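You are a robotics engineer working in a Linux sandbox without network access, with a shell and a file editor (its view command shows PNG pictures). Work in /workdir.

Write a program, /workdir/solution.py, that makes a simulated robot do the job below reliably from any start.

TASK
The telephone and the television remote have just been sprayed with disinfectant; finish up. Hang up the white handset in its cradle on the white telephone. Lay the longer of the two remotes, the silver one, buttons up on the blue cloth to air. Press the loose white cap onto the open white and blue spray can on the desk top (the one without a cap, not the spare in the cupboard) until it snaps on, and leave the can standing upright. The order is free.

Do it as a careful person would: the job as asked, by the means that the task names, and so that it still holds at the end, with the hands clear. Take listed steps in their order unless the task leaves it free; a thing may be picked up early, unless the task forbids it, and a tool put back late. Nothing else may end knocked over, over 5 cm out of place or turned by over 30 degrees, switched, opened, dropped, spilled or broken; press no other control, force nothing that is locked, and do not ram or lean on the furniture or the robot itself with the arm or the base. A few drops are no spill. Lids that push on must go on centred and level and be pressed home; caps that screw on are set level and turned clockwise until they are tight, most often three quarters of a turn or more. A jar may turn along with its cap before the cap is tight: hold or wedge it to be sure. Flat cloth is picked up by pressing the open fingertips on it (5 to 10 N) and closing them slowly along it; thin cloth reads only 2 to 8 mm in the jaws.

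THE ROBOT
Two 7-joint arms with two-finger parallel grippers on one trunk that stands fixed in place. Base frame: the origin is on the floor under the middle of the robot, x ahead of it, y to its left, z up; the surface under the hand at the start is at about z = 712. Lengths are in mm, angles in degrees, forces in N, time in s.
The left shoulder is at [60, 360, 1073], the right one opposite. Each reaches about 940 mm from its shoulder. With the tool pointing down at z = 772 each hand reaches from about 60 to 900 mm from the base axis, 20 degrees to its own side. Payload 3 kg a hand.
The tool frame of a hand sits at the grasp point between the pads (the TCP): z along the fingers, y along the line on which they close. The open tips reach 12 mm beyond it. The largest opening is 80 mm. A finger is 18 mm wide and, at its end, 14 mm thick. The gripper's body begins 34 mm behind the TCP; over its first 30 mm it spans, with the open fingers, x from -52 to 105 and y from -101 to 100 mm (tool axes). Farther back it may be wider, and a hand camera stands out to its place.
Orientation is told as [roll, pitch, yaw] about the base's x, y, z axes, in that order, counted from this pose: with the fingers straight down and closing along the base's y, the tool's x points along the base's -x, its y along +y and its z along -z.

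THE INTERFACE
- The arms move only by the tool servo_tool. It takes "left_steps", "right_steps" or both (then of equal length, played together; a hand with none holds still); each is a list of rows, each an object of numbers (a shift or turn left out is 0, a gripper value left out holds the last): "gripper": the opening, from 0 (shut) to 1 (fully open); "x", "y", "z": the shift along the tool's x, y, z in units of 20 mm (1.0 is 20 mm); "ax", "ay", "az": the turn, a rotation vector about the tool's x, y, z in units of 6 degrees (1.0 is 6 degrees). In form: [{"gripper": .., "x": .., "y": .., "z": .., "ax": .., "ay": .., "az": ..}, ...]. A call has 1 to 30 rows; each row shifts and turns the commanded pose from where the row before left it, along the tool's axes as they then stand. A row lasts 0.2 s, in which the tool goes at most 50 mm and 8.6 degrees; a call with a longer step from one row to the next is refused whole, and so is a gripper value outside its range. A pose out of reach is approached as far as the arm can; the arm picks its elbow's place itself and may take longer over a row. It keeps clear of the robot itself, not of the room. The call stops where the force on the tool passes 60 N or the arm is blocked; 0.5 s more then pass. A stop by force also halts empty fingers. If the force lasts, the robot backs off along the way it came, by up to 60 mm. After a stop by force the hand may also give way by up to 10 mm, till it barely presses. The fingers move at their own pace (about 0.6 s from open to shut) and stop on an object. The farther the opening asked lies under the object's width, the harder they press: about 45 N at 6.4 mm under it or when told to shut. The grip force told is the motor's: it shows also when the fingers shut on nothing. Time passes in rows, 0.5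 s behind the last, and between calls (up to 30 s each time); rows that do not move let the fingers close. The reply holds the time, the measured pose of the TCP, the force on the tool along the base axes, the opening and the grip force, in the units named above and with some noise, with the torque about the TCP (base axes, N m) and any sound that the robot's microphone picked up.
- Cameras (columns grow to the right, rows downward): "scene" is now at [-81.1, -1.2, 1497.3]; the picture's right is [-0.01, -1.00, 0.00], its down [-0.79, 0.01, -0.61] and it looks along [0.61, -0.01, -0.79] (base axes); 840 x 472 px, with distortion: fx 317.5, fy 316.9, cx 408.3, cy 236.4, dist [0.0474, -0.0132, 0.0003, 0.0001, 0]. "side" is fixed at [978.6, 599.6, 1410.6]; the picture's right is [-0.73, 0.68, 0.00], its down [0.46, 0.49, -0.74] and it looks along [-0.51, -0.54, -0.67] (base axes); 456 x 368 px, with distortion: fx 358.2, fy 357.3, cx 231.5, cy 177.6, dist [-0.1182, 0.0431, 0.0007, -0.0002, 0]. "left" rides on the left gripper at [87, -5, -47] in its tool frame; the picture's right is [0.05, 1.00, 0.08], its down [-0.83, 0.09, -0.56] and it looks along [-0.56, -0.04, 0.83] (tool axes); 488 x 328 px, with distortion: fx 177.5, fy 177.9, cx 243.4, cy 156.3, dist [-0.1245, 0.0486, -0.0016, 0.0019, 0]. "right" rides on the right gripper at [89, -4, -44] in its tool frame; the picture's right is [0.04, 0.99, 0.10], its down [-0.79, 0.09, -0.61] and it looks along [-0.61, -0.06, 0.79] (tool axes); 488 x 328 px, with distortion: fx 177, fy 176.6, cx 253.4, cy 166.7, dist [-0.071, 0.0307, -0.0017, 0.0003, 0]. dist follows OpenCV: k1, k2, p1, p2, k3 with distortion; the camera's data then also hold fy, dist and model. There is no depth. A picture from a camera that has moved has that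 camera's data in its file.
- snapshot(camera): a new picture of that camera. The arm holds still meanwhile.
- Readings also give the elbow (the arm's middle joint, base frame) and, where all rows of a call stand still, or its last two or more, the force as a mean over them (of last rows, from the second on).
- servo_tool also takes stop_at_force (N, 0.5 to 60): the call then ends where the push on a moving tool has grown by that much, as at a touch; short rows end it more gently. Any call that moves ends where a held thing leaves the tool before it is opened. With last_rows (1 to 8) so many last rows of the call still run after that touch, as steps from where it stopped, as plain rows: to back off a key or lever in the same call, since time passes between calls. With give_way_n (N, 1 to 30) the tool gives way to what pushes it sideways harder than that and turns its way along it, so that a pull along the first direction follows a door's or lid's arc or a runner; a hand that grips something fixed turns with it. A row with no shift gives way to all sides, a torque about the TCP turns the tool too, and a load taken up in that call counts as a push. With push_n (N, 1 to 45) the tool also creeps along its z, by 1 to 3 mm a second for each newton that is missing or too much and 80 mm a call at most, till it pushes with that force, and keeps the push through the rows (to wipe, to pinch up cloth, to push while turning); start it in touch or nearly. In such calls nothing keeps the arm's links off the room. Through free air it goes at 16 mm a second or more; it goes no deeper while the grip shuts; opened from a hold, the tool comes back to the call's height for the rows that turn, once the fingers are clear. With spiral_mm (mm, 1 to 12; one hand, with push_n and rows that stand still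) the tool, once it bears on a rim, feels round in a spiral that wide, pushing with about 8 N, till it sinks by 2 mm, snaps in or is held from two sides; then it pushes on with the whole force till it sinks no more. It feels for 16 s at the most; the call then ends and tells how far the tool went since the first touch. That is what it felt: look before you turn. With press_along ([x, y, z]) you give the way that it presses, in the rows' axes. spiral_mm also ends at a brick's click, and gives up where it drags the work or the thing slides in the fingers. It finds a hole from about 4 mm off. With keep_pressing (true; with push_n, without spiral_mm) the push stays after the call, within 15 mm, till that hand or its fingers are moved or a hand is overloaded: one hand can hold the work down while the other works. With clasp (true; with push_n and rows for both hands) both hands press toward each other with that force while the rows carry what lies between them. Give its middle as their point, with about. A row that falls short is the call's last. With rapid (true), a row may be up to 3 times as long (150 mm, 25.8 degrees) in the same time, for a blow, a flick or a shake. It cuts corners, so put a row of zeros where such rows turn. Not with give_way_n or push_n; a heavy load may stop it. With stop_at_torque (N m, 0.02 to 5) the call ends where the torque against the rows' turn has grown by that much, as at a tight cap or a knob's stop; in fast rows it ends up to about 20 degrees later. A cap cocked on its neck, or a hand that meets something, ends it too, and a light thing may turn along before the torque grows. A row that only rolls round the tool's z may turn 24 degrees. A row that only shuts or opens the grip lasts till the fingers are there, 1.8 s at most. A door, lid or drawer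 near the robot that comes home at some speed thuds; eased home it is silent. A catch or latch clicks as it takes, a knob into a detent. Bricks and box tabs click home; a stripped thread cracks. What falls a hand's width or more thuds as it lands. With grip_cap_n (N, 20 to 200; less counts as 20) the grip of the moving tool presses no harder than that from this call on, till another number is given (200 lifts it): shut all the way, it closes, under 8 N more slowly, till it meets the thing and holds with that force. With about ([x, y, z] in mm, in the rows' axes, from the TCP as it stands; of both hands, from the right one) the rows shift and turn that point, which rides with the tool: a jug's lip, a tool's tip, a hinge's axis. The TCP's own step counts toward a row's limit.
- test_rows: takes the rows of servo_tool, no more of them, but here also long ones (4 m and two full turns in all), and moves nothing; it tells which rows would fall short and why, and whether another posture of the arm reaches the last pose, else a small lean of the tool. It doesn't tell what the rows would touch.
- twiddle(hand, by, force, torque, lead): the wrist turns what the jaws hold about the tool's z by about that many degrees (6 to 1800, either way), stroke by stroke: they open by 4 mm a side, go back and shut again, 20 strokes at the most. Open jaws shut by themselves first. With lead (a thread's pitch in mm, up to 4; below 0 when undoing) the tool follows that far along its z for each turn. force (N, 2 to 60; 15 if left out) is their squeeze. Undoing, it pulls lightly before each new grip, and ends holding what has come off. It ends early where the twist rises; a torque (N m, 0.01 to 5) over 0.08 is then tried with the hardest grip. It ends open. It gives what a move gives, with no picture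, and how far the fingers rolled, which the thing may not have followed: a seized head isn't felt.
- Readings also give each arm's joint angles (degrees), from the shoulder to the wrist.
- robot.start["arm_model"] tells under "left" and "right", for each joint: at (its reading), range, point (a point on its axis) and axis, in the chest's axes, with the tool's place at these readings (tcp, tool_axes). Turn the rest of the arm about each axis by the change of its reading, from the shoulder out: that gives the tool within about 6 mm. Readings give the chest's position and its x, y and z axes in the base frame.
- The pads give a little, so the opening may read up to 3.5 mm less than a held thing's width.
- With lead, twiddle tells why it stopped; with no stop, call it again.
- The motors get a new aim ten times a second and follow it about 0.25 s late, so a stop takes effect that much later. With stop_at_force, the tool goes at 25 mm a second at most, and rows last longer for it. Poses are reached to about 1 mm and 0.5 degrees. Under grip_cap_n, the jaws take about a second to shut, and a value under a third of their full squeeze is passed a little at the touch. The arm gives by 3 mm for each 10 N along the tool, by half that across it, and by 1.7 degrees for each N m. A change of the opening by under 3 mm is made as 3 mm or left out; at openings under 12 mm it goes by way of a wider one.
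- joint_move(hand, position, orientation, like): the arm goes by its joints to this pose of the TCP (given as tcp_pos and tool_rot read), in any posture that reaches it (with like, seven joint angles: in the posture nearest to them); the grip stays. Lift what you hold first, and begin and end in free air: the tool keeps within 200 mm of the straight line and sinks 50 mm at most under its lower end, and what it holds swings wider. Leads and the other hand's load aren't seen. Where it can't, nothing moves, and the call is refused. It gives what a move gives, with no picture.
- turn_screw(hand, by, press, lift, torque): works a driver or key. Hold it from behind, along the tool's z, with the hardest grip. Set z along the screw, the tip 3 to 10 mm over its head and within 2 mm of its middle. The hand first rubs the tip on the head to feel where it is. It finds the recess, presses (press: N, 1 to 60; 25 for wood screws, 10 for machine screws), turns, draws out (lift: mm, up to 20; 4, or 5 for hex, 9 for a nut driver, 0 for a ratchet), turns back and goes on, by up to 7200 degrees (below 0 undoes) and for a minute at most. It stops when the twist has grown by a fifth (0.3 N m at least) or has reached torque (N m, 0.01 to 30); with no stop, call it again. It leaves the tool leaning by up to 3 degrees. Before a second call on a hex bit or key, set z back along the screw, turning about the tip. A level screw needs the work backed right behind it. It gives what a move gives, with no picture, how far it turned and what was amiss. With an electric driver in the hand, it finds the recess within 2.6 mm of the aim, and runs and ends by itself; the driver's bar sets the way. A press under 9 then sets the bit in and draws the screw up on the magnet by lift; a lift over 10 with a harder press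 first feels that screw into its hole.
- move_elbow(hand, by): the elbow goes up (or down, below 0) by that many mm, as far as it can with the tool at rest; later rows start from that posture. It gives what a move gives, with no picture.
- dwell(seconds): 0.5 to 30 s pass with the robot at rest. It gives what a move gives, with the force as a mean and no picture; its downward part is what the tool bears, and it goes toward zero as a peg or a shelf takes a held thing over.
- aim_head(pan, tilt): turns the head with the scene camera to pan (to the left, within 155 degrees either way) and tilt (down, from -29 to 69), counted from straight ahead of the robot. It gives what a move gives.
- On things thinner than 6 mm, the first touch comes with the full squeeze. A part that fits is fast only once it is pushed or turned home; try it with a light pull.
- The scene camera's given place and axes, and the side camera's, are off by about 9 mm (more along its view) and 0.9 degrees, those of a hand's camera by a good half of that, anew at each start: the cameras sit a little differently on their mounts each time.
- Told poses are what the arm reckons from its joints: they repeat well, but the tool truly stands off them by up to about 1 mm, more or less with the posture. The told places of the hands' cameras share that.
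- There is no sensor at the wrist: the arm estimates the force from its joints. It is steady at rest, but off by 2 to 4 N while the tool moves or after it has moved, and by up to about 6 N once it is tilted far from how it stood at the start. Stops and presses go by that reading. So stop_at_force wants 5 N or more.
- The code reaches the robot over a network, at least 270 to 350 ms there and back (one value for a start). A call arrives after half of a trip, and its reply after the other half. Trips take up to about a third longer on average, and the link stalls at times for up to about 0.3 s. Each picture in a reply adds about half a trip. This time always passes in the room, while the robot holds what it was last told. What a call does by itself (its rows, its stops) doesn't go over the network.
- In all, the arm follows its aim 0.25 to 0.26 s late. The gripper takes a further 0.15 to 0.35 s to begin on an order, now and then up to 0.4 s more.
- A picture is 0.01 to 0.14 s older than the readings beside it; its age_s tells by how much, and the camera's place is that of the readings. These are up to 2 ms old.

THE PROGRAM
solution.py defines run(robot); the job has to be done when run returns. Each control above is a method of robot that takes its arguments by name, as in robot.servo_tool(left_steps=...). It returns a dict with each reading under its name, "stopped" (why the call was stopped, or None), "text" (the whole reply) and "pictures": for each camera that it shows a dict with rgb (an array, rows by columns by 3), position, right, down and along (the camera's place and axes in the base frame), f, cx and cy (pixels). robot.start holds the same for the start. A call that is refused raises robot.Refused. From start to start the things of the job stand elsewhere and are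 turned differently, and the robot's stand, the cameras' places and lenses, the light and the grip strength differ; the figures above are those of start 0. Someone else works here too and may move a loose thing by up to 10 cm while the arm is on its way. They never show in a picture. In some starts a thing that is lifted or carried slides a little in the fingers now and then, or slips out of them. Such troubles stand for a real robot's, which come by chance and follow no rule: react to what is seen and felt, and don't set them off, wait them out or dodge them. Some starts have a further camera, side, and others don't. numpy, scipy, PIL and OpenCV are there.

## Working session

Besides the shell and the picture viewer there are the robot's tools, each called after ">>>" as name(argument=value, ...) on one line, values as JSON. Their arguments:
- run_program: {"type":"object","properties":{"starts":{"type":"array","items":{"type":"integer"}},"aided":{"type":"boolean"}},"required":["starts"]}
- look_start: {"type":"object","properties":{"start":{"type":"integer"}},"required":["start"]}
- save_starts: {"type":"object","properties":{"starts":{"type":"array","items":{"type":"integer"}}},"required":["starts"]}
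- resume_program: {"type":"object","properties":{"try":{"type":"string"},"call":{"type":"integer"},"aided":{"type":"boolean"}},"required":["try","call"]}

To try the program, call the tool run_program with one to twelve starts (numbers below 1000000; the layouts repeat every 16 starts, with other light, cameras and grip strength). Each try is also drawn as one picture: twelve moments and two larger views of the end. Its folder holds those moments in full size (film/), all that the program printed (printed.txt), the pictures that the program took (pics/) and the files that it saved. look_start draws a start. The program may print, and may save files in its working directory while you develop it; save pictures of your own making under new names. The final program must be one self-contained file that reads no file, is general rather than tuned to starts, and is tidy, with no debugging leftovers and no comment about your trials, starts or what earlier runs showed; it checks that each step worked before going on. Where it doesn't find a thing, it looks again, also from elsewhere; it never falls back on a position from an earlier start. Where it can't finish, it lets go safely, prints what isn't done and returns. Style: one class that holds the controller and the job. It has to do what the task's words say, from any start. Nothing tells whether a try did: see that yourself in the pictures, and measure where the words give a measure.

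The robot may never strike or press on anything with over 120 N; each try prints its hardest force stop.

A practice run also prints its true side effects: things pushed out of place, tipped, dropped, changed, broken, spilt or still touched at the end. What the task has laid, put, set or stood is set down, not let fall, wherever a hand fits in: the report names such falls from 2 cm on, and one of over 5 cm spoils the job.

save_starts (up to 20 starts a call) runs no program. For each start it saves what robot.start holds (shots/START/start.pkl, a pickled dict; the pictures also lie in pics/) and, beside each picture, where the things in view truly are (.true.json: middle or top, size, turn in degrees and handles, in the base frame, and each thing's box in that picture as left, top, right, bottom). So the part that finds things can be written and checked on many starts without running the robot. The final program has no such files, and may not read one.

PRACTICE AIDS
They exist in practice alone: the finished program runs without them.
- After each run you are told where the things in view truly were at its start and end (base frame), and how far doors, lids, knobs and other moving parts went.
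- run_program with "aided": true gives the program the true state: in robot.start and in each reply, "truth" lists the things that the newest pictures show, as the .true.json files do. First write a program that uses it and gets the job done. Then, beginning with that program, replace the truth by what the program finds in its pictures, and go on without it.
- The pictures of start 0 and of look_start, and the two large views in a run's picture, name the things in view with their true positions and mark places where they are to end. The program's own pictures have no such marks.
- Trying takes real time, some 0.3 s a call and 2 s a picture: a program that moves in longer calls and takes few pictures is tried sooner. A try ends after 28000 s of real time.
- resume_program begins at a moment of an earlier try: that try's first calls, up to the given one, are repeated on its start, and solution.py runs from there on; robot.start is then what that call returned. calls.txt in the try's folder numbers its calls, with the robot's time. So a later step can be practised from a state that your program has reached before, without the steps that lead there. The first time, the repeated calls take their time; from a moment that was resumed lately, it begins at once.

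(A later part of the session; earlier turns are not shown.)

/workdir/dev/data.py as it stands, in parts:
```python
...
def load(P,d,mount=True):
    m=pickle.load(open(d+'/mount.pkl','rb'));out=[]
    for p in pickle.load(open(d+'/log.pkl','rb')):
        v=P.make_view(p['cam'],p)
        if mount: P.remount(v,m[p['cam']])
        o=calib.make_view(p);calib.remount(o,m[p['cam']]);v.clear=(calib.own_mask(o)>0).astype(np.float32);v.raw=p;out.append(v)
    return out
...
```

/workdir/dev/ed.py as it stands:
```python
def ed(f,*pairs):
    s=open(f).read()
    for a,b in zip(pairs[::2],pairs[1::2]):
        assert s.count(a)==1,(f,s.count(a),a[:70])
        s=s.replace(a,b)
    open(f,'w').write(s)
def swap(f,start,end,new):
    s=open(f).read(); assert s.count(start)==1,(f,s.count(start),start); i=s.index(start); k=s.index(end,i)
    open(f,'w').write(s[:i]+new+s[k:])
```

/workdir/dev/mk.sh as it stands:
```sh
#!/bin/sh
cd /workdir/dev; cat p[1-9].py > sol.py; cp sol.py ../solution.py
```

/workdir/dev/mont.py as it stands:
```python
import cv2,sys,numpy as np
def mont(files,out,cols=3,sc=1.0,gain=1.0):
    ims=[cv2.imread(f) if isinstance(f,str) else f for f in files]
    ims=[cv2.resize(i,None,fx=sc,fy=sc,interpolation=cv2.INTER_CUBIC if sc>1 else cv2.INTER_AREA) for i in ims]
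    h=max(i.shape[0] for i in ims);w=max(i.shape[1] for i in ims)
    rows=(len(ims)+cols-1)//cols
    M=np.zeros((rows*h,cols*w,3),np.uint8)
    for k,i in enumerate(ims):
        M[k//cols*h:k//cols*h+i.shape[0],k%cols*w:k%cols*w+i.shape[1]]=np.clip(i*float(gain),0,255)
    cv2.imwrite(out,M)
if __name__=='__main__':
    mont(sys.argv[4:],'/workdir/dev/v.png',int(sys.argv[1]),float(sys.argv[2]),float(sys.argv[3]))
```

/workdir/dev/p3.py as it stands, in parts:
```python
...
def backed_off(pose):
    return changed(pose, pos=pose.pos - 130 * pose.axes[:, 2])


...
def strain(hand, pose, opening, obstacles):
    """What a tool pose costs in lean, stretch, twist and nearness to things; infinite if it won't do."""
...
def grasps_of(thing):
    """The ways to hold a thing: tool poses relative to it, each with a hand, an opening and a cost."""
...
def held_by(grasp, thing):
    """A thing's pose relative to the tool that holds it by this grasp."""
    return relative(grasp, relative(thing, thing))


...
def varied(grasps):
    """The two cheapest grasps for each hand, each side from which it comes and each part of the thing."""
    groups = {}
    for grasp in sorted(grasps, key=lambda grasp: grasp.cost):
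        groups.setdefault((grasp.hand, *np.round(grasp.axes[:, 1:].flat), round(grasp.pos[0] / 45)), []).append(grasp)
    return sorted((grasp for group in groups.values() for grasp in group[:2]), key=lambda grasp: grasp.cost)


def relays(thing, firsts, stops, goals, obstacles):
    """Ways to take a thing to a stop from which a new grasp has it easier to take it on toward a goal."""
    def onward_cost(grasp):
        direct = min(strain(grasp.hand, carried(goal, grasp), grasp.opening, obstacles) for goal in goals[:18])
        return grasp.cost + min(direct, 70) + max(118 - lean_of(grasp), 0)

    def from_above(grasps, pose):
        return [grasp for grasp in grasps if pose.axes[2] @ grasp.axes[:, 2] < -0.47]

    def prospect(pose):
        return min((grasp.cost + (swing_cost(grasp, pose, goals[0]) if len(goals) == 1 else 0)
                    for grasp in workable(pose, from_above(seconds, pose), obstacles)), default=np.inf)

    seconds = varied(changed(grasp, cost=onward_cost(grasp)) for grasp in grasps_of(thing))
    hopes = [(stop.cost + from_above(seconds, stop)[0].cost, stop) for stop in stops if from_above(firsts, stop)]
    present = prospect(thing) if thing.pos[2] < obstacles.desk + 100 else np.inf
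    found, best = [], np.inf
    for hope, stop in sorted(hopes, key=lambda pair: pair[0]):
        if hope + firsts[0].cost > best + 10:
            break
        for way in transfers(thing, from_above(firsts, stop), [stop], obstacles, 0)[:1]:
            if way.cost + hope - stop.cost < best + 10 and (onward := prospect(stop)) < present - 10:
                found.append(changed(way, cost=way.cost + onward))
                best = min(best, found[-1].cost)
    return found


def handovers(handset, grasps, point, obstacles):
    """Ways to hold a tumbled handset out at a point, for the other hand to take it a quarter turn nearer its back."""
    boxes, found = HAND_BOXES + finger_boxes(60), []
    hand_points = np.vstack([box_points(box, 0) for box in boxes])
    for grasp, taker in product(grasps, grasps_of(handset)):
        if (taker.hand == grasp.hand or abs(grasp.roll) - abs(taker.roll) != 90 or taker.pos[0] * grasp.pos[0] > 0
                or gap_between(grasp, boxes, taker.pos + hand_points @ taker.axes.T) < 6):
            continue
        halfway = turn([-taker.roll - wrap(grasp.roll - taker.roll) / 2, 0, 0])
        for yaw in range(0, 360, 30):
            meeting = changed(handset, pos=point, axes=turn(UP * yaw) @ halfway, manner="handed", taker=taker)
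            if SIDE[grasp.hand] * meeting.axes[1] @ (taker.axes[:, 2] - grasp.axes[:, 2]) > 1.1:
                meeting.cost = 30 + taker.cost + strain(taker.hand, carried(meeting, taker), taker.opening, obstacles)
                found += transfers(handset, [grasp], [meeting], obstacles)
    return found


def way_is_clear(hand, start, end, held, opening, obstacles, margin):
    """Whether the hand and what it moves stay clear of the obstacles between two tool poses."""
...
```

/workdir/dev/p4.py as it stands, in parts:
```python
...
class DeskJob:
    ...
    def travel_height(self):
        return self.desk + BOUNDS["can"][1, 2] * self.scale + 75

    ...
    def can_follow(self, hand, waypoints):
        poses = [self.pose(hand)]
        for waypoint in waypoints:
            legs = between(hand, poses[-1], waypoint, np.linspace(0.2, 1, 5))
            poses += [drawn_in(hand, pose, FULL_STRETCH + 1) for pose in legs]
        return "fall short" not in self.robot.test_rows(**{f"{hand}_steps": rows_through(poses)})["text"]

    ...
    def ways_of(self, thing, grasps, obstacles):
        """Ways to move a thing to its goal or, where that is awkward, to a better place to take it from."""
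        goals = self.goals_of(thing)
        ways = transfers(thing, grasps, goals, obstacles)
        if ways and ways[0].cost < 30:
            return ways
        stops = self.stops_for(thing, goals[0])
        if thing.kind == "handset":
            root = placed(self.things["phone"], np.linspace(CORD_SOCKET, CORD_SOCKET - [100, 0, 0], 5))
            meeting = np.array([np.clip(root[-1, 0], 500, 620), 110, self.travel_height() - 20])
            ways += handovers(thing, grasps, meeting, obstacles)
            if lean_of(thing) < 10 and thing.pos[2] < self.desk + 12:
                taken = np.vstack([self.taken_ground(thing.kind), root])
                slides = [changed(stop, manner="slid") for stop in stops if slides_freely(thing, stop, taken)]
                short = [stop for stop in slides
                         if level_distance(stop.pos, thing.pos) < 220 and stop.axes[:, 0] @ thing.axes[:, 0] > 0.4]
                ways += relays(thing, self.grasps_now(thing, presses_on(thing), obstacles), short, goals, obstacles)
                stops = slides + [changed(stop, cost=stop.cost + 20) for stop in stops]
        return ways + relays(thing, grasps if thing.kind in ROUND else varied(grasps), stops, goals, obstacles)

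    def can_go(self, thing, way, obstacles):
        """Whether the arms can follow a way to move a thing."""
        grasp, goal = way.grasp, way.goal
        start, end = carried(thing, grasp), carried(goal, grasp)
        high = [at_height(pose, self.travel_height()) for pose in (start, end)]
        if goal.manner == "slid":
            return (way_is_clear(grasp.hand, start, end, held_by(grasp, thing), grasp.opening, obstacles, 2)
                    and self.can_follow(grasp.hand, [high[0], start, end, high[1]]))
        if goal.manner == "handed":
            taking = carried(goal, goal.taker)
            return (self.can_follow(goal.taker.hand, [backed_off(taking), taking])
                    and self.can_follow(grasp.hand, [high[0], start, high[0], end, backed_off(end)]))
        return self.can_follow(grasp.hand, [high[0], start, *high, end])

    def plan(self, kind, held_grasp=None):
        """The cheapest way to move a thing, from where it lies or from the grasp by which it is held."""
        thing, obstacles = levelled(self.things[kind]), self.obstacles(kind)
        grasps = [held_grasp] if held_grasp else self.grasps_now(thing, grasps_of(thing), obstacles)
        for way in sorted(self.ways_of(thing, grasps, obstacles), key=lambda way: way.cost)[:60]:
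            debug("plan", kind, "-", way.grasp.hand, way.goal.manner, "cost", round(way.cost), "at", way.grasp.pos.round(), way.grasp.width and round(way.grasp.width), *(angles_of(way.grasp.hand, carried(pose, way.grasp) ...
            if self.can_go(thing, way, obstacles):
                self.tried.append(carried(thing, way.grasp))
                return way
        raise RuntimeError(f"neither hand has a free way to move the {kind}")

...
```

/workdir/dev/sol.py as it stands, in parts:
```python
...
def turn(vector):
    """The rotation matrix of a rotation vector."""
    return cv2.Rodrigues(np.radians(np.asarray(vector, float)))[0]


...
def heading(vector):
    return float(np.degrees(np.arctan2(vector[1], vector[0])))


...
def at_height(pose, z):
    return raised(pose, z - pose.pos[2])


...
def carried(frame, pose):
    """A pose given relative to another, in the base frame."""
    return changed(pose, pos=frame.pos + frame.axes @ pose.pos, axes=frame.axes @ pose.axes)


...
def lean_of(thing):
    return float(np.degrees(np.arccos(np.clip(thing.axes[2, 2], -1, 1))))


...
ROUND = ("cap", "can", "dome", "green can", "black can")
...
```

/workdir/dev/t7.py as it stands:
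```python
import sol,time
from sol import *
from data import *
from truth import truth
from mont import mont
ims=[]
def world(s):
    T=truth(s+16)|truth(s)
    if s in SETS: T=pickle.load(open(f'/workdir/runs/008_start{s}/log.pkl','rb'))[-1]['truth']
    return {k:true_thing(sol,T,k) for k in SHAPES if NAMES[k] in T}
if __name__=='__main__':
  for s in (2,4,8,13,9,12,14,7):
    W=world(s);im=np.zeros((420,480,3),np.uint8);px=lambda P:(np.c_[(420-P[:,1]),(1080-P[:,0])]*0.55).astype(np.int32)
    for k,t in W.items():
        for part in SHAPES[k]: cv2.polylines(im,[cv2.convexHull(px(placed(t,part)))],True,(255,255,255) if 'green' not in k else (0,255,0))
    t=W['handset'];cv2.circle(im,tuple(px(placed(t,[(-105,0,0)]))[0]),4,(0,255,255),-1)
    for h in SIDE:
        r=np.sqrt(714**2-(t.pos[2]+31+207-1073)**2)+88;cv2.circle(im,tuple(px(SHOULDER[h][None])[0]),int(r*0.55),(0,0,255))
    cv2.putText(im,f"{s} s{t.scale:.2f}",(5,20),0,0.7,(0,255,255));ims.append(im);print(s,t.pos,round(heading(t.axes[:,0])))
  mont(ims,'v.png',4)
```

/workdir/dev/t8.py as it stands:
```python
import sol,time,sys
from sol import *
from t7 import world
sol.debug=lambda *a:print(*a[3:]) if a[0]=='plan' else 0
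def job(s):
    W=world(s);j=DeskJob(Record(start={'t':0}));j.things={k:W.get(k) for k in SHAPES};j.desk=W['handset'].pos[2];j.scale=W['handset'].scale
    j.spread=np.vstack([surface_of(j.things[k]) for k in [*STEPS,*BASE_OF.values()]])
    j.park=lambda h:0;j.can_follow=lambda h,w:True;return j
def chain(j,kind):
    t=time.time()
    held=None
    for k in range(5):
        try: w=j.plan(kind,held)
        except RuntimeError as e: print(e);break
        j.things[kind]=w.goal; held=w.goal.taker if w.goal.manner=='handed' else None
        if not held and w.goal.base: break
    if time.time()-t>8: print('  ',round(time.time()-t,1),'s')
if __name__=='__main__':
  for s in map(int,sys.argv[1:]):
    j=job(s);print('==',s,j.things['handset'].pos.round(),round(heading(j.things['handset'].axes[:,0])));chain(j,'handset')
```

```bash
cd /workdir && cat runs/032_start145/debug.txt | cut -c1-230 | head -70; echo; cat runs/032_start147/debug.txt | grep -v "^follow\|^find" | cut -c1-200
```

```text
find handset [([634.1, 123.8, 688.9], 0, 0.95, 0.92), ([645.7, 385.5, 688.9], 0, 0.35, 0.53), ([384.9, -124.7, 689.0], 0, 0.27, 0.68)]
find phone [([648.8, 337.8, 689.7], 0, 0.91, 0.82), ([606.6, -188.5, 688.8], 0, 0.28, 0.59), ([613.9, -278.1, 689.2], 0, 0.23, 0.62)]
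find cap [([334.6, 91.4, 688.5], 0, 0.95, 0.81), ([680.7, 173.4, 689.3], 0, 0.39, 0.77), ([585.5, -31.0, 689.5], 0, 0.37, 0.65)]
find handset [([634.1, 123.8, 688.9], 0, 0.95, 1.0), ([634.4, 123.6, 688.9], 1, 0.94, 1.0), ([620.8, 138.9, 712.8], 101, 0.45, 1.0)]
find cap [([334.6, 91.5, 688.7], 0, 0.95, 0.79), ([334.8, 91.5, 688.6], 0, 0.95, 0.79), ([340.8, 73.0, 705.4], 79, 0.49, 0.79)]
find remote [([390.4, -122.0, 689.5], 3, 0.9, 0.75), ([390.3, -122.6, 689.4], 0, 0.89, 0.75), ([390.4, -122.0, 689.5], 3, 0.89, 0.75)]
find phone [([648.8, 338.0, 689.1], 0, 0.9, 0.71), ([604.4, -186.7, 688.6], 0, 0.23, 0.58), ([612.0, -280.8, 689.0], 0, 0.19, 0.63)]
find can [([585.4, -30.7, 689.2], 0, 0.77, 0.33), ([809.1, 670.8, 689.3], 0, 0.11, 0.15), ([471.9, 708.8, 689.3], 0, 0.09, 0.14)]
bearings 689.2 0.979 {'green can': [457.0, 86.0, 689.0], 'can': [585.0, -31.0, 689.0], 'black can 0': [517.0, -538.0, 689.0], 'black can 1': [473.0, -358.0, 689.0]}
plan handset - left set cost 13 at [ 0.  0. 30.] 37 [-134.    0.    0.] [4. 0. 0.] to [646. 381. 720.] 4 0 phone 553 512
in place? 105.6 handset [ -12.3 -257.2  -31.6] 0.0 set() None
follow 115.4 handset [634.7 123.7 688.9] [ 0.6 -0.1  0. ] -134.0 lean 0.0 0.99 160
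follow 123.5 handset [634.7 123.3 688.9] [ 0.  -0.4  0. ] -133.9 lean 0.0 0.98 251
follow 128.5 handset [634.7 122.9 688.9] [-0.  -0.4  0. ] -134.0 lean 0.0 0.61 329
take handset 36.4 37.2 51.8 [-0.   0.   0.5]
DROP 147.2 handset [636. 149. 839.] 150
TROUBLE 150.8 dropped
follow 186.2 handset [636.5 150.2 689.3] [0.2 0.7 0.1] -119.9 lean 0.1 0.02 420
find handset [([700.5, 106.4, 713.5], 88, 0.98, 0.78), ([722.8, 108.8, 690.3], 0, 0.55, 0.78), ([723.5, 109.0, 691.1], 2, 0.55, 0.78)]
follow 213.2 phone [649.4 337.8 688.7] [ 0.7 -0.2 -0.4] 3.9 lean 0.5 0.93 524
in place? 213.2 handset [  53.3 -274.4   -6.6] 87.8 set() None
plan handset - left handed cost 72 at [-26.  -4.  30.] 21 [-84. -11.   2.] [-159.   -8.   46.] to [500. 110. 917.] -150 45 None 615 368
in place? 221.2 handset [  53.3 -274.4   -6.6] 87.8 set() None
follow 231.9 handset [700.4 106.3 713.5] [-0. -0.  0.] -83.9 lean 87.8 0.97 175
follow 239.8 handset [700.6 106.8 713.5] [0.1 0.4 0. ] -83.6 lean 87.8 0.77 242
follow 245.0 handset [700.6 106.2 713.5] [ 0.  -0.6  0. ] -83.7 lean 87.8 0.75 298
take handset 19.8 21.1 51.7 [ 0.7  0.3 -0.4]
load 278.9 [ 1.6 -0.2 -0.1] [-0.  -3.  -0.9] 0.66 0.66
handed 290.2 38.5 38.3 [0.5, -2.2, -1.2]
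plan handset - right set cost 58 at [27.  0. 30.] 38 [185.  19. -49.] [249.  32.   0.] to [382. 410. 689.] -111 0 None 417 662
plan handset - right set cost 59 at [27.  0. 30.] 38 [185.  19. -49.] [249.  32.   0.] to [412. 410. 689.] -111 0 None 417 674
plan handset - right set cost 60 at [27.  0. 30.] 38 [185.  19. -49.] [229.  32.   0.] to [412. 410. 689.] -131 0 None 417 677
plan handset - right set cost 60 at [27.  0. 30.] 38 [185.  19. -49.] [229.  32.   0.] to [382. 410. 689.] -131 0 None 417 667
plan handset - right set cost 61 at [27.  0. 30.] 38 [185.  19. -49.] [249.  32.   0.] to [382. 440. 689.] -111 0 None 417 688
plan handset - right set cost 62 at [27.  0. 30.] 38 [185.  19. -49.] [249.  32.   0.] to [442. 410. 689.] -111 0 None 417 686
plan handset - right set cost 63 at [27.  0. 30.] 38 [185.  19. -49.] [229.  32.   0.] to [442. 410. 689.] -131 0 None 417 689
plan handset - right set cost 63 at [27.  0. 30.] 38 [185.  19. -49.] [209.  32.   0.] to [412. 380. 689.] -151 0 None 417 666
plan handset - right set cost 64 at [27.  0. 30.] 38 [185.  19. -49.] [209.  32.   0.] to [442. 380. 689.] -151 0 None 417 676
plan handset - right set cost 66 at [27.  0. 30.] 38 [185.  19. -49.] [229.  32.   0.] to [382. 440. 689.] -131 0 None 417 693
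plan handset - right set cost 68 at [27.  0. 30.] 38 [185.  19. -49.] [189.  32.   0.] to [412. 350. 689.] -171 0 None 417 666
plan handset - right set cost 68 at [27.  0. 30.] 38 [185.  19. -49.] [209.  32.   0.] to [412. 410. 689.] -151 0 None 417 692
plan handset - right set cost 68 at [27.  0. 30.] 38 [185.  19. -49.] [249.  32.   0.] to [412. 440. 689.] -111 0 None 417 700
plan handset - right set cost 71 at [27.  0. 30.] 38 [185.  19. -49.] [149.  32.   0.] to [622. 170. 689.] 149 0 None 417 684
plan handset - right set cost 72 at [27.  0. 30.] 38 [185.  19. -49.] [229.  32.   0.] to [472. 410. 689.] -131 0 None 417 701
plan handset - right set cost 73 at [27.  0. 30.] 38 [185.  19. -49.] [229.  32.   0.] to [412. 440. 689.] -131 0 None 417 704
plan handset - right set cost 73 at [27.  0. 30.] 38 [185.  19. -49.] [189.  32.   0.] to [412. 380. 689.] -171 0 None 417 693
plan handset - right set cost 75 at [27.  0. 30.] 38 [185.  19. -49.] [249.  32.   0.] to [472. 410. 689.] -111 0 None 417 699
plan handset - right set cost 76 at [27.  0. 30.] 38 [185.  19. -49.] [209.  32.   0.] to [442. 410. 689.] -151 0 None 417 703
plan handset - right set cost 78 at [27.  0. 30.] 38 [185.  19. -49.] [109.  32.   0.] to [532. 140. 689.] 109 0 None 417 695
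plan handset - right set cost 78 at [27.  0. 30.] 38 [185.  19. -49.] [149.  32.   0.] to [592. 170. 689.] 149 0 None 417 667
plan handset - right set cost 78 at [27.  0. 30.] 38 [185.  19. -49.] [-51.  32.   0.] to [562. 200. 689.] -51 0 None 417 677
plan handset - right set cost 79 at [27.  0. 30.] 38 [185.  19. -49.] [169.  32.   0.] to [412. 350. 689.] 169 0 None 417 704
plan handset - right set cost 86 at [27.  0. 30.] 38 [185.  19. -49.] [-31.  32.   0.] to [562. 170. 689.] -31 0 None 417 703
plan handset - right set cost 89 at [27.  0. 30.] 38 [185.  19. -49.] [149.  32.   0.] to [652. 170. 689.] 149 0 None 417 702
plan handset - right set cost 89 at [27.  0. 30.] 38 [185.  19. -49.] [129.  32.   0.] to [592. 140. 689.] 129 0 None 417 686
plan handset - right set cost 89 at [27.  0. 30.] 38 [185.  19. -49.] [-31.  32.   0.] to [592. 140. 689.] -31 0 None 417 710
plan handset - right set cost 90 at [27.  0. 30.] 38 [185.  19. -49.] [-71.  32.   0.] to [712.  80. 689.] -71 0 None 417 697
plan handset - right set cost 91 at [27.  0. 30.] 38 [185.  19. -49.] [-31.  32.   0.] to [562. 140. 689.] -31 0 None 417 686
plan handset - right set cost 96 at [27.  0. 30.] 38 [185.  19. -49.] [129.  32.   0.] to [562. 170. 689.] 129 0 None 417 694
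plan handset - right set cost 101 at [27.  0. 30.] 38 [185.  19. -49.] [-51.  32.   0.] to [712. -40. 689.] -51 0 None 417 700
plan handset - right set cost 101 at [27.  0. 30.] 38 [185.  19. -49.] [-71.  32.   0.] to [742. -10. 689.] -71 0 None 417 693
plan handset - right set cost 109 at [27.  0. 30.] 38 [185.  19. -49.] [-51.  32.   0.] to [682. -10. 689.] -51 0 None 417 681
plan handset - right set cost 112 at [27.  0. 30.] 38 [185.  19. -49.] [-51.  32.   0.] to [682.  20. 689.] -51 0 None 417 691
plan handset - right set cost 112 at [27.  0. 30.] 38 [185.  19. -49.] [-31.  32.   0.] to [652.  20. 689.] -31 0 None 417 706
plan handset - right set cost 114 at [27.  0. 30.] 38 [185.  19. -49.] [109.  32.   0.] to [562. 140. 689.] 109 0 None 417 712
plan handset - right set cost 119 at [27.  0. 30.] 38 [185.  19. -49.] [-71.  32.   0.] to [712. -10. 689.] -71 0 None 417 665
plan handset - right set cost 120 at [27.  0. 30.] 38 [185.  19. -49.] [-51.  32.   0.] to [562. 170. 689.] -51 0 None 417 659
TROUBLE 314.0 neither hand has a free way to move the handset
follow 382.5 handset [502.9 110.3 843.6] [-0.2  0.  -0.2] -151.4 lean 45.0 0.04 674
find handset [([695.5, 352.0, 741.7], 130, 0.37, 0.43), ([720.1, 361.2, 694.5], 9, 0.36, 0.43), ([643.4, 288.3, 732.5], 162, 0.34, 0.46)]

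bearings 713.9 1.01 {'green can': [450.0, 21.0, 714.0], 'can': [583.0, -135.0, 715.0], 'black can 0': [482.0, -627.0, 714.0], 'black can 1': [450.0, -435.0, 714.0], 'black can 2': [410.0, -475.0, 714.
plan handset - right handed cost 77 at [26.  4. 31.] 22 [165.   0.   1.] [60.  0. 45.] to [500. 110. 947.] -120 45 None 666 579
in place? 101.3 handset [  96.4 -478.    -6.1] 89.2 set() None
take handset 20.1 21.7 24.7 [-0.5 -0.2 -0.4]
TROUBLE 140.3 the handset slipped out of the fingers
in place? 210.0 handset [  80.5 -491.1   -7.5] 90.7 set() None
plan handset - right handed cost 73 at [27.  4. 31.] 22 [150. -12.  -1.] [51. -8. 46.] to [500. 110. 947.] -120 45 None 667 534
in place? 217.9 handset [  80.5 -491.1   -7.5] 90.7 set() None
take handset 20.0 21.7 24.9 [-0.7 -0.3 -0.1]
load 272.4 [ 3.6 -0.3 12.4] [ 0.  -1.4 -0.2] 0.67 0.25
handed 283.1 40.7 39.6 [-2.9, 1.5, 0.8]
plan handset - left set cost 37 at [-28.   0.  31.] 40 [ 36.  21. -49.] [-179.   32.   -0.] to [668. 324. 746.] 1 0 phone 300 431
DROP 316.5 handset [ 551.  220. 1006.] 292
heard 317.9 thud
TROUBLE 320.2 dropped
in place? 375.7 handset [-188.5 -180.5   17. ] 173.5 set() None
plan handset - left handed cost 86 at [45. -0. 27.] 44 [-58.  -4.   5.] [-30.   0. -45.] to [500. 110. 947.] 150 135 None 358 393
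in place? 381.7 handset [-188.5 -180.5   17. ] 173.5 set() None
take handset 44.8 44.5 24.7 [ 0.6  0.  -0.1]
TROUBLE 412.9 the handset slipped out of the fingers
in place? 472.9 handset [-204.9 -176.9   12.6] 175.7 set() None
plan handset - left handed cost 94 at [48. -0. 22.] 44 [-78. -10.  -4.] [-159.   -8.   46.] to [500. 110. 947.] 30 135 None 357 381
in place? 480.9 handset [-204.9 -176.9   12.6] 175.7 set() None
take handset 44.7 44.5 24.2 [-0.3 -0.2 -0.5]
load 531.1 [ 0.2  0.2 -1.3] [ 0.  -0.   0.4] 0.64 0.64
handed 541.4 20.9 21.7 [-0.1, -2.2, 2.6]
plan handset - right handed cost 79 at [-27.   4.  31.] 22 [21. -9. 46.] [159.  -8. -46.] to [500. 110. 947.] 150 45 None 460 475
load 589.0 [-4.2  0.3 -0.6] [ 0.  -0.6  0.4] 0.43 0.42
handed 599.7 40.6 39.6 [-1.3, 0.5, 0.4]
plan handset - left set cost 31 at [28.  0. 31.] 40 [-186.   21.   50.] [ 1. 32.  0.] to [669. 324. 746.] 1 0 phone 310 677
carry 646.0 300 [-2.0, -0.4, -2.0]
run-up (-150, 60, 0) 300 [0.8, -2.1, -1.8]
load 650.1 [-15.3   0.6   5.4] [ -0.  -15.3  -0.2] 0.84 0.49
load 659.6 [ 0.3 -0.1  0.5] [ 0.  -0.2  0.1] 0.95 0.95
load 668.5 [-0.1 -0.2 -0.6] [0.  0.  0.1] 0.69 0.69
load 673.4 [-0.1  0.1  0.3] [-0.  -0.1 -0. ] 0.76 0.75
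touch 680.4 handset True [-22.5   2.1   7. ] [-0.3, -1.6, 0.4]
put 681.8 handset [-21.7   1.4   6.8] [-2.2, -3.3, 7.2]
carry 690.5 150 [-1.7, 0.0, -1.6]
run-up (-150, 60, 0) 241 [0.0, -2.2, -2.8]
load 694.8 [ 0.1 -0.2  0.5] [-0.   0.4  0. ] 0.82 0.82
load 703.4 [ 0.1  0.3 -0.3] [-0.  -0.2  0.1] 0.94 0.94
load 712.0 [-0.4 -0.2 -0.4] [-0.  -0.1 -0.1] 0.71 0.71
load 716.8 [0.2 0.2 0.1] [-0.  -0.1  0. ] 0.75 0.74
touch 723.5 handset True [-21.1   1.2   7.1] [-0.8, -1.1, 0.3]
put 724.9 handset [-20.7   1.    6.9] [-2.2, -0.4, 5.2]
carry 733.6 150 [-1.9, -1.6, -2.6]
run-up (-150, 60, 0) 285 [0.6, -2.4, -1.4]
load 738.4 [-0.2 -0.2  0.1] [-0.   0.3  0.1] 0.83 0.82
load 747.7 [0.5 0.3 0.3] [-0.  -0.3  0. ] 0.93 0.93
load 757.5 [-0.4  0.  -0.3] [ 0.  -0.2 -0.3] 0.72 0.71
load 762.5 [-0.4 -0.1  0.9] [-0.1  0.3 -1. ] 0.67 0.65
touch 769.5 handset True [-19.8   1.6   7.6] [-0.9, -2.2, -0.5]
put 770.9 handset [-19.5   1.6   7.5] [-1.2, -1.7, 5.4]
TROUBLE 770.9 the handset does not come down on the phone
in place? 812.1 handset [-21.3   0.7   8.2] 0.2 set() None
plan handset - left set cost 3 at [ 0.  0. 31.] 38 [1. 0. 0.] [1. 0. 0.] to [669. 324. 746.] 1 0 phone 507 529
in place? 819.6 handset [-21.3   0.7   8.2] 0.2 set() None
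take handset 38.0 38.4 25.4 [ 0.2 -0.3 -0.4]
carry 854.8 150 [-0.8, 1.5, -0.9]
run-up (-150, 60, 0) 195 [1.1, 0.9, -1.6]
load 859.2 [-0.4  0.5  3.7] [ 0.1 -1.   0.1] 0.81 0.79
load 867.4 [ 0.8 -0.2 -0.1] [ 0.  -0.1  0. ] 0.88 0.87
load 877.8 [-0.5 -0.  -0.2] [ 0.   0.1 -0. ] 0.7 0.67
load 882.6 [ 0.8 -0.1  0.4] [0.  1.2 0.1] 0.7 0.66
heard 889.8 click
touch 889.8 handset True [ 0.4 -0.1 -0.4] [-0.7, -0.7, 0.9]
put 891.2 handset [ 0.5 -0.4 -0.4] [-0.9, -1.3, 5.4]
eased [670.5 324.7 780.8] [-0.5, 1.0, 3.4]
in place? 924.5 handset [1.5 0.1 0.3] 0.2 {'handset'} None
```

View /workdir/runs/032_start145/film.png

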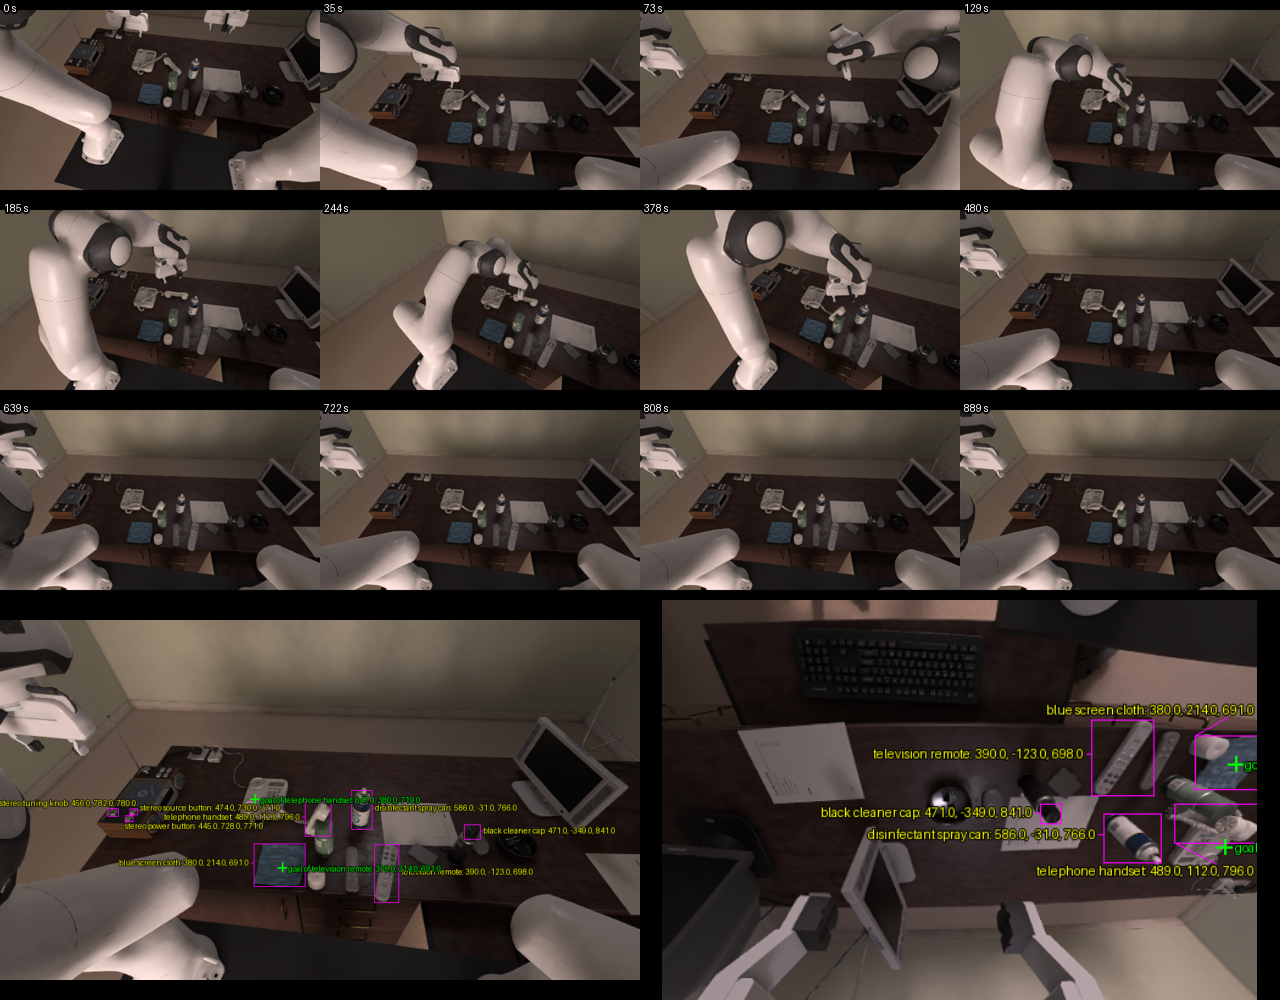

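```bash
cd /workdir/dev && cat > t30.py <<'E'
import pickle,sys
f=open(f'/workdir/runs/{sys.argv[1]}/replies.pkl','rb');L=[]
while True:
    try:L.append(pickle.load(f))
    except EOFError:break
t=0;n=0
for i,(name,a,r) in enumerate(L):
    t=r.get('t',t)
    if float(sys.argv[2])<=t<=float(sys.argv[3]):
        if name=='test_rows':
            n+=1
            if n<4 or n%8==0: print(i,name,r['text'][:420].replace('\n',' '))
        elif name!='dwell': print(i,name,t,r.get('right_tcp_pos'),r.get('right_tool_rot'),r.get('right_joint angles'),r.get('left_tcp_pos'))
E
python t30.py 032_start145 268 316
```

```text
124 servo_tool 268.0 [326.1, -599.0, 1150.2] [0.1, -0.3, -0.2] [-15.6, -39.8, -21.0, 141.2, -13.4, 76.8, -28.8] [533.1, 106.3, 941.5]
125 servo_tool 274.9 [447.9, -101.4, 1032.8] [-42.7, 19.1, 160.8] [75.5, -23.4, -56.1, 162.0, -39.7, -9.6, -112.0] [532.4, 107.0, 941.2]
126 servo_tool 277.6 [467.8, -24.9, 1013.8] [-49.4, 21.9, -173.9] [118.8, -49.0, -94.8, 147.9, -47.7, 1.1, -139.0] [532.4, 106.7, 941.2]
128 snapshot 278.9 None None None None
129 servo_tool 286.9 [489.1, 78.4, 940.5] [-48.6, 19.4, -174.8] [156.2, -44.1, -120.9, 133.2, -41.2, -10.9, -135.0] [532.5, 106.7, 941.2]
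131 servo_tool 290.2 [489.4, 77.7, 939.1] [-48.5, 19.4, -174.8] [156.3, -44.1, -121.1, 133.2, -41.2, -11.0, -135.0] [532.6, 107.5, 942.0]
132 servo_tool 292.6 [488.9, 78.9, 939.8] [-48.5, 19.3, -174.7] [156.2, -44.2, -120.9, 133.1, -41.2, -10.8, -135.0] [532.8, 107.8, 942.4]
133 servo_tool 297.7 [488.9, 78.9, 939.9] [-48.5, 19.3, -174.7] [156.2, -44.2, -120.9, 133.1, -41.2, -10.8, -135.0] [510.5, 197.4, 1031.0]
135 servo_tool 305.9 [489.1, 78.9, 939.8] [-48.5, 19.3, -174.7] [156.2, -44.2, -120.9, 133.1, -41.2, -10.8, -135.0] [336.6, 584.9, 1146.3]
136 servo_tool 307.7 [488.9, 78.9, 939.9] [-48.5, 19.3, -174.7] [156.2, -44.2, -120.9, 133.1, -41.2, -10.8, -135.0] [330.2, 599.8, 1150.6]
138 joint_move 312.5 [488.9, 78.8, 939.8] [-48.5, 19.3, -174.7] [156.2, -44.2, -120.9, 133.1, -41.2, -10.8, -135.0] [330.4, 600.3, 1150.1]
139 servo_tool 314.0 [488.9, 78.9, 939.9] [-48.5, 19.3, -174.7] [156.2, -44.2, -120.9, 133.1, -41.2, -10.8, -135.0] [330.3, 600.3, 1150.2]
140 test_rows right hand would fall short: row 18, 19, 20, 21, 22, 23, 24, 25 (row 18: joint 1 at its end (1 is at the shoulder); short by 52.0 mm and 10.0 degrees; another posture of the arm reaches the last pose)
141 test_rows right hand would fall short: row 18, 19, 20, 21, 22, 23, 24, 25 (row 18: joint 1 at its end (1 is at the shoulder); short by 52.0 mm and 10.0 degrees; another posture of the arm reaches the last pose)
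142 test_rows right hand would fall short: row 18, 19, 20, 21, 22, 23, 24, 25 (row 18: joint 1 at its end (1 is at the shoulder); short by 56.0 mm and 9.0 degrees; another posture of the arm reaches the last pose)
147 test_rows right hand would fall short: row 18, 19, 20, 21, 22, 23, 24, 25 (row 18: joint 1 at its end (1 is at the shoulder); short by 47.0 mm and 7.0 degrees; another posture of the arm reaches the last pose)
155 test_rows right hand would fall short: row 18, 19, 20, 21, 22, 23, 24, 25 (row 18: joint 1 at its end (1 is at the shoulder); short by 72.0 mm and 10.0 degrees; another posture of the arm reaches the last pose)
163 test_rows right hand would fall short: row 17, 18, 19, 20, 21, 22, 23, 24, 25 (row 17: joint 1 at its end (1 is at the shoulder); short by 10.0 mm and 20.0 degrees; another posture of the arm reaches the last pose)
171 test_rows right hand would fall short: row 17, 18, 19, 20, 21, 22, 23, 24, 25 (row 17: joint 1 at its end (1 is at the shoulder); short by 12.0 mm and 11.0 degrees; another posture of the arm reaches the last pose)
```

```bash
cd /workdir/dev && cat t28.py && python - <<'E'
from ed import *
ed('p3.py','''def relays(thing, firsts, stops, goals, obstacles):
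    """Ways to take a thing to a stop from which a new grasp has it easier to take it on toward a goal."""
    def onward_cost(grasp):
        direct = min(strain(grasp.hand, carried(goal, grasp), grasp.opening, obstacles) for goal in goals[:18])
        return grasp.cost + min(direct, 70) + max(118 - lean_of(grasp), 0)

''','''def onward_cost(grasp, goals, obstacles):
    """What it costs to take a thing on to a goal by this grasp; one from the side or below needs another turn."""
    direct = min(strain(grasp.hand, carried(goal, grasp), grasp.opening, obstacles) for goal in goals[:18])
    return grasp.cost + min(direct, 70) + max(118 - lean_of(grasp), 0)


def relays(thing, firsts, stops, goals, obstacles):
    """Ways to take a thing to a stop from which a new grasp has it easier to take it on toward a goal."""
''','''cost=onward_cost(grasp)) for grasp in grasps_of(thing))''','''cost=onward_cost(grasp, goals, obstacles)) for grasp in grasps_of(thing))''',
'''def handovers(handset, grasps, point, obstacles):''','''def handovers(handset, grasps, point, goals, obstacles):''',
'''        for yaw in range(0, 360, 30):
            meeting''','''        onward = 15 + onward_cost(taker, goals, obstacles)
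        for yaw in range(0, 360, 30):
            meeting''',
'''meeting.cost = 30 + taker.cost + strain''','''meeting.cost = onward + strain''')
ed('p4.py','handovers(thing, grasps, meeting, obstacles)','handovers(thing, grasps, meeting, goals, obstacles)')
swap('p4.py','    def can_go(','    def plan(','''    def can_go(self, thing, way, obstacles):
        """Whether the arms can follow a way to move a thing, and a hand that takes it over can go on."""
        grasp, goal = way.grasp, way.goal
        start, end = carried(thing, grasp), carried(goal, grasp)
        high = [at_height(pose, self.travel_height()) for pose in (start, end)]
        if self.load and self.load.hand == grasp.hand:
            lead_in = [start]
        else:
            lead_in = [backed_off(start) if start.pos[2] > self.desk + 150 else high[0], start]
        if goal.manner == "slid":
            return (way_is_clear(grasp.hand, start, end, held_by(grasp, thing), grasp.opening, obstacles, 2)
                    and self.can_follow(grasp.hand, [*lead_in, end, high[1]]))
        if goal.manner == "handed":
            return (self.can_follow(grasp.hand, [*lead_in, high[0], end, backed_off(end)])
                    and any(self.can_go(goal, onward, obstacles)
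                            for onward in self.ways_of(goal, [goal.taker], obstacles)[:8]))
        return self.can_follow(grasp.hand, [*lead_in, *high, end])

''')
ed('p4.py','''        return ways + relays(thing, grasps if thing.kind in ROUND else varied(grasps), stops, goals, obstacles)
''','''        ways += relays(thing, grasps if thing.kind in ROUND else varied(grasps), stops, goals, obstacles)
        return sorted(ways, key=lambda way: way.cost)
''','for way in sorted(self.ways_of(thing, grasps, obstacles), key=lambda way: way.cost)[:60]:','for way in self.ways_of(thing, grasps, obstacles)[:60]:',
'"""Ways to move a thing to its goal or, where that is awkward, to a better place to take it from."""','"""Ways to move a thing to its goal or, where that is awkward, to a better place; cheapest first."""')
E
sh mk.sh; sed -n '/def can_go/,/handling/p' p4.py | cut -c1-130
```

```text
from t23 import *
from t8 import chain
for run,t0,kind in [(*c,'handset') for c in CASES]+[('021_start147',0,'handset'),('021_start144',540,'remote'),('021_start149',691,'remote')]:
    j=stock(run)
    if t0:
        f=pickle.load(open(f'/workdir/runs/{run}/found_{t0}.pkl','rb')); j.things[kind]=turned_round(f) if t0 in (264,147) else f
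    print('==',run,t0,kind,j.things[kind].pos,round(lean_of(j.things[kind]))); chain(j,kind)
    def can_go(self, thing, way, obstacles):
        """Whether the arms can follow a way to move a thing, and a hand that takes it over can go on."""
        grasp, goal = way.grasp, way.goal
        start, end = carried(thing, grasp), carried(goal, grasp)
        high = [at_height(pose, self.travel_height()) for pose in (start, end)]
        if self.load and self.load.hand == grasp.hand:
            lead_in = [start]
        else:
            lead_in = [backed_off(start) if start.pos[2] > self.desk + 150 else high[0], start]
        if goal.manner == "slid":
            return (way_is_clear(grasp.hand, start, end, held_by(grasp, thing), grasp.opening, obstacles, 2)
                    and self.can_follow(grasp.hand, [*lead_in, end, high[1]]))
        if goal.manner == "handed":
            return (self.can_follow(grasp.hand, [*lead_in, high[0], end, backed_off(end)])
                    and any(self.can_go(goal, onward, obstacles)
                            for onward in self.ways_of(goal, [goal.taker], obstacles)[:8]))
        return self.can_follow(grasp.hand, [*lead_in, *high, end])

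    def plan(self, kind, held_grasp=None):
        """The cheapest way to move a thing, from where it lies or from the grasp by which it is held."""
        thing, obstacles = levelled(self.things[kind]), self.obstacles(kind)
        grasps = [held_grasp] if held_grasp else self.grasps_now(thing, grasps_of(thing), obstacles)
        for way in self.ways_of(thing, grasps, obstacles)[:60]:
            debug("plan", kind, "-", way.grasp.hand, way.goal.manner, "cost", round(way.cost), "at", way.grasp.pos.round(), way.gr
            if self.can_go(thing, way, obstacles):
                self.tried.append(carried(thing, way.grasp))
                return way
        raise RuntimeError(f"neither hand has a free way to move the {kind}")

    # ------------------------------------------------------------ handling
```

```bash
cd /workdir/dev && python - <<'E'
from ed import *
ed('p4.py','''        if self.load and self.load.hand == grasp.hand:
            lead_in = [start]
        else:
            lead_in = [backed_off(start) if start.pos[2] > self.desk + 150 else high[0], start]
''','''        lead_in = [backed_off(start) if start.pos[2] > self.desk + 150 else high[0], start]
''')
E
sh mk.sh; cat t23.py | head -20; time python t28.py 2>&1 | cut -c1-170
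```

```text
from t22 import *
CASES=[('021_start144',137),('021_start145',142),('021_start149',141),('021_start150',145),('021_start150',264),('021_start155',147)]
if __name__=='__main__':
  ims=[]
  for run,t0 in CASES:
    r,j,V,T=after(run,t0); f=pickle.load(open(f'/workdir/runs/{run}/found_{t0}.pkl','rb'))
    for way in (f,turned_round(f)):
        for v in V[:3]:
            size=180; c=placed(way,[-95,0,20]); mid=project(v,c[None])[0]; zoom=size/(110*v.focal[0]/np.linalg.norm(c-v.pos))
            g=np.stack(np.meshgrid(*[(np.arange(size)-size/2)/zoom]*2),-1)+mid; i=read(v.rgb,g)[...,::-1]; i=np.clip(i*235/np.percentile(i,99.5),0,255).astype(np.uint8).copy()
            for p in project(v,placed(way,[(x,0,17) for x in (-100,-103,-106,-110)])): cv2.circle(i,tuple(((p-mid)*zoom+size/2).round().astype(int)),1,(0,0,255),-1)
            ims.append(i)
  mont(ims,'v.png',6)
== 021_start144 137 handset [560.   96.3 740.1] 87
left handed cost 128 at [26. -4. 31.] 21 [-114.   -3.   -3.] [-60.  -0. -45.] to [500. 110. 943.] 120 45 None 471 491
right set cost 64 at [-38.   0.  31.] 42 [-36.  22.  50.] [-60.  32.  -0.] to [410. 380. 713.] 120 0 None 407 680
left set cost 11 at [ 0.  0. 31.] 38 [-60.   0.   0.] [-181.    0.    0.] to [664. 324. 746.] -1 0 phone 290 525
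== 021_start145 142 handset [764.5 107.2 730.4] 179
left handed cost 170 at [-44.  -0.  26.] 43 [-84.   0.   0.] [-30.   0. -45.] to [500. 110. 917.] -30 135 None 662 394
right handed cost 85 at [30.  9. 30.] 21 [-10.  19.  48.] [160.  19. -48.] to [500. 110. 917.] 180 45 None 462 424
left set cost 36 at [-37.   0.  30.] 41 [-18.  17. -48.] [-176.   25.    0.] to [646. 381. 720.] 4 0 phone 490 419
   21.1 s
== 021_start149 141 handset [567.5 203.1 732.2] 3
left set cost 7 at [ 0.  0. 31.] 37 [12.  0.  0.] [5. 0. 0.] to [619. 306. 731.] 5 0 phone 455 485
== 021_start150 145 handset [834.1  89.4 780. ] 0
left set cost 15 at [-31.   0.  34.] 43 [-171.   18.    0.] [-182.   18.    0.] to [907. 280. 815.] -2 0 phone 659 675
== 021_start150 264 handset [868.  187.8 818.3] 1
left set cost 11 at [-16.   0.  34.] 42 [-181.   25.    0.] [-182.   25.    0.] to [907. 280. 815.] -2 0 phone 648 671
== 021_start155 147 handset [849.5 -68.2 761.5] 179
neither hand has a free way to move the handset
== 021_start147 0 handset [ 764.7 -153.4  739.6] 89
right handed cost 75 at [26.  4. 31.] 22 [165.   0.   1.] [60.  0. 45.] to [500. 110. 947.] -120 45 None 666 579
left set cost 45 at [-38.   0.  31.] 42 [ 36.  22. -50.] [-179.   32.    0.] to [668. 324. 746.] 1 0 phone 309 421
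   14.9 s
== 021_start144 540 remote [369.7  34.9 713.8] 0
left set cost 77 at [-75.   0.  15.] 46 [36.  0.  0.] [-75.   0.   0.] to [381. 176. 718.] -75 0 cloth 383 269
   8.9 s
== 021_start149 691 remote [338.3  -3.3 712.8] 7
right set cost 43 at [-54.   0.  15.] 46 [239.  15.   5.] [111.  20.   0.] to [352. 134. 705.] -69 0 cloth 308 589
real	1m12.974s
user	1m11.104s
sys	0m0.608s
```

```bash
cd /workdir/dev && cat t13.py; cat t15.py | head -30; cat t19.py | head -30; nproc
```

```text
# stock(run): job after take_stock on the recorded survey (cached)
from rp import *
from sol import *
def stock(run,fresh=False):
    r=Run(run); j=r.job(r.survey[-1]); j.views=[r.view(n) for n in r.survey]; f=f'/workdir/runs/{run}/stock.pkl'
    j.middle=np.array(r.truth(r.survey[-1])['blue screen cloth']['centre'],float)+[200,-150,0]
    if fresh or not os.path.exists(f):
        j.take_stock(j.views,[*STEPS,*BASE_OF.values()]); pickle.dump(j.things,open(f,'wb'))
    else:
        j.things=pickle.load(open(f,'rb')); j.take_stock(j.views,[])
    j.spread=np.vstack([surface_of(j.things[k]) for k in [*STEPS,*BASE_OF.values()]])
    j.park=lambda h:0; j.can_follow=lambda h,w:True; j.head_view=lambda p:j.views[0]
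    return j
def topimg(j,views,step=2.0):
    g=grid(j.middle+[-20,0,0],(300,520),step,j.desk+8); im=quantile([colours(v,g) for v in views]); im=np.exp(np.nan_to_num(im,nan=0))
    im=np.clip(im*240/np.percentile(im,99.5),0,255).astype(np.uint8)[::-1,::-1,::-1].copy()
    return im,lambda P:np.round((g[-1,-1,:2]-np.atleast_2d(P)[:,:2])[:,::-1]/step).astype(np.int32)
if __name__=='__main__':
    ims=[]
    for run in sys.argv[1:]:
        j=stock(run); V=j.views
        for t in j.things.values():
            if t: V=[without(v,t) for v in V]
        im,px=topimg(j,V); desk=j.whole_desk(); light=light_map(V,desk+UP*10,0.25)
        for p in px(desk[binary_opening(light>0.3,iterations=1)][::2]): cv2.circle(im,tuple(p),0,(0,255,0),-1)
        for p in px(j.clutter): cv2.circle(im,tuple(p),1,(0,0,255),-1)
        ims.append(im)
    mont(ims,'v.png',3)
from t13 import *
import t8,time
from t8 import chain
for run in sys.argv[1:]:
    j=stock(run); cap=j.things['cap']; obs=j.obstacles('cap'); G=grasps_of(cap); W=workable(cap,G,obs)
    print(run,len(G),len(W),sorted({round(180-lean_of(g)) for g in W}),sorted({round(180-lean_of(g)) for g in varied(W)}),sorted({round(180-lean_of(g)) for g in G}))
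    for yaw,pitch in ((0,0),(0,90),(0,180)):
        j.things['cap']=resting(cap,turn(UP*yaw)@turn([0,pitch,0]),cap.pos+[150,150,0]); j.tried=[]; print('--',yaw,pitch); chain(j,'cap')
# plans for a cap lying in given poses, with the handset hung up
from t13 import *
import t8
from t8 import chain
def trial(run,pos,yaw,pitch,hung=True):
    j=stock(run); j.park_both=lambda:0
    if hung: j.things['handset']=j.goals_of(j.things['handset'])[0]
    j.things['cap']=resting(j.things['cap'],turn(UP*yaw)@turn([0,pitch,0]),np.array([*pos,j.desk])); print('--',run,pos,yaw,pitch); chain(j,'cap')
if __name__=='__main__':
    for yaw in range(0,360,60):
        trial('019_start100',(784,-118),yaw,90)
    for yaw in range(0,360,60):
        trial('019_start110',(973,-90),yaw,90)
2
```

```bash
cd /workdir/dev && cat data.py truth.py | head -60; cat > t31.py <<'E'
from t7 import *
np.set_printoptions(linewidth=250,suppress=True)
for s in range(16):
    W=world(s); h=W['handset']
    print(s,f"{h.scale:.2f} z{h.pos[2]:.0f}",*[f"{k[:5]}({W[k].pos[0]:.0f},{W[k].pos[1]:.0f}"+(f",{heading(W[k].axes[:,0]):.0f})" if k not in ROUND else ")") if k in W else f"{k[:5]}-" for k in ('handset','phone','remote','cloth','can','cap','green can','black can')])
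E
python t31.py
```

```text
import pickle,numpy as np,cv2,glob
import calib
np.set_printoptions(suppress=True,precision=2,linewidth=200)
NAMES=dict(cap='white spray cap',can='disinfectant spray can',handset='telephone handset',phone='telephone cradle',remote='television remote',cloth='blue screen cloth');NAMES['green can']='green fogger can';NAMES['black can']='black cleaner cap'
def load(P,d,mount=True):
    m=pickle.load(open(d+'/mount.pkl','rb'));out=[]
    for p in pickle.load(open(d+'/log.pkl','rb')):
        v=P.make_view(p['cam'],p)
        if mount: P.remount(v,m[p['cam']])
        o=calib.make_view(p);calib.remount(o,m[p['cam']]);v.clear=(calib.own_mask(o)>0).astype(np.float32);v.raw=p;out.append(v)
    return out
SETS=[1,2,3,4,5,6,8,9,11,12,14,15]
def true_thing(P,T,kind):
    t=T[NAMES[kind]];desk=T['blue screen cloth']['centre'][2]-3;desk=min(T[NAMES[k]]['foot_top_z'][0] for k in('can','handset','cap') if NAMES[k] in T)
    s=(T[NAMES['can']]['foot_top_z'][1]-T[NAMES['can']]['foot_top_z'][0])/159
    c=np.array(t.get('centre',t.get('top')),float);yaw=t.get('yaw',0)+(90 if kind in('handset','phone') else 0);R=P.turn([0,0,yaw]);c[2]=desk
    if kind=='phone': c-=R@[0.6*s,44*s,0]
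    if kind=='handset': c+=R@[1.5,0,0]
    return P.Record(kind=kind,pos=c,axes=R,scale=s)
import json,glob,pickle,sys
import numpy as np
def truth(s):
    T={}
    for f in sorted(glob.glob(f'/workdir/shots/{s}/pics/*.true.json')):
        for t in json.load(open(f))['things']:
            T.setdefault(t['name'],t)
    return T
if __name__=='__main__':
    names=set()
    for s in range(16):
        T=truth(s); names|=set(T)
        d=pickle.load(open(f'/workdir/shots/{s}/start.pkl','rb'))
        print('==',s,d['left_tcp_pos'],d['right_tcp_pos'],d['head pan, tilt'],d['chest position'],list(d['pictures']))
        for n,t in T.items():
            if 'remote' in n and 'button' in n: continue
            if 'key' in n: continue
            print('   ',n,{k:v for k,v in t.items() if k in('centre','top','size','yaw','tilt','foot_top_z')})
    print(names)Traceback (most recent call last):
  File "/workdir/dev/t31.py", line 4, in <module>
    W=world(s); h=W['handset']
  File "/workdir/dev/t7.py", line 10, in world
    return {k:true_thing(sol,T,k) for k in SHAPES if NAMES[k] in T}
                                                     ~~~~~^^^
KeyError: 'dome'
```

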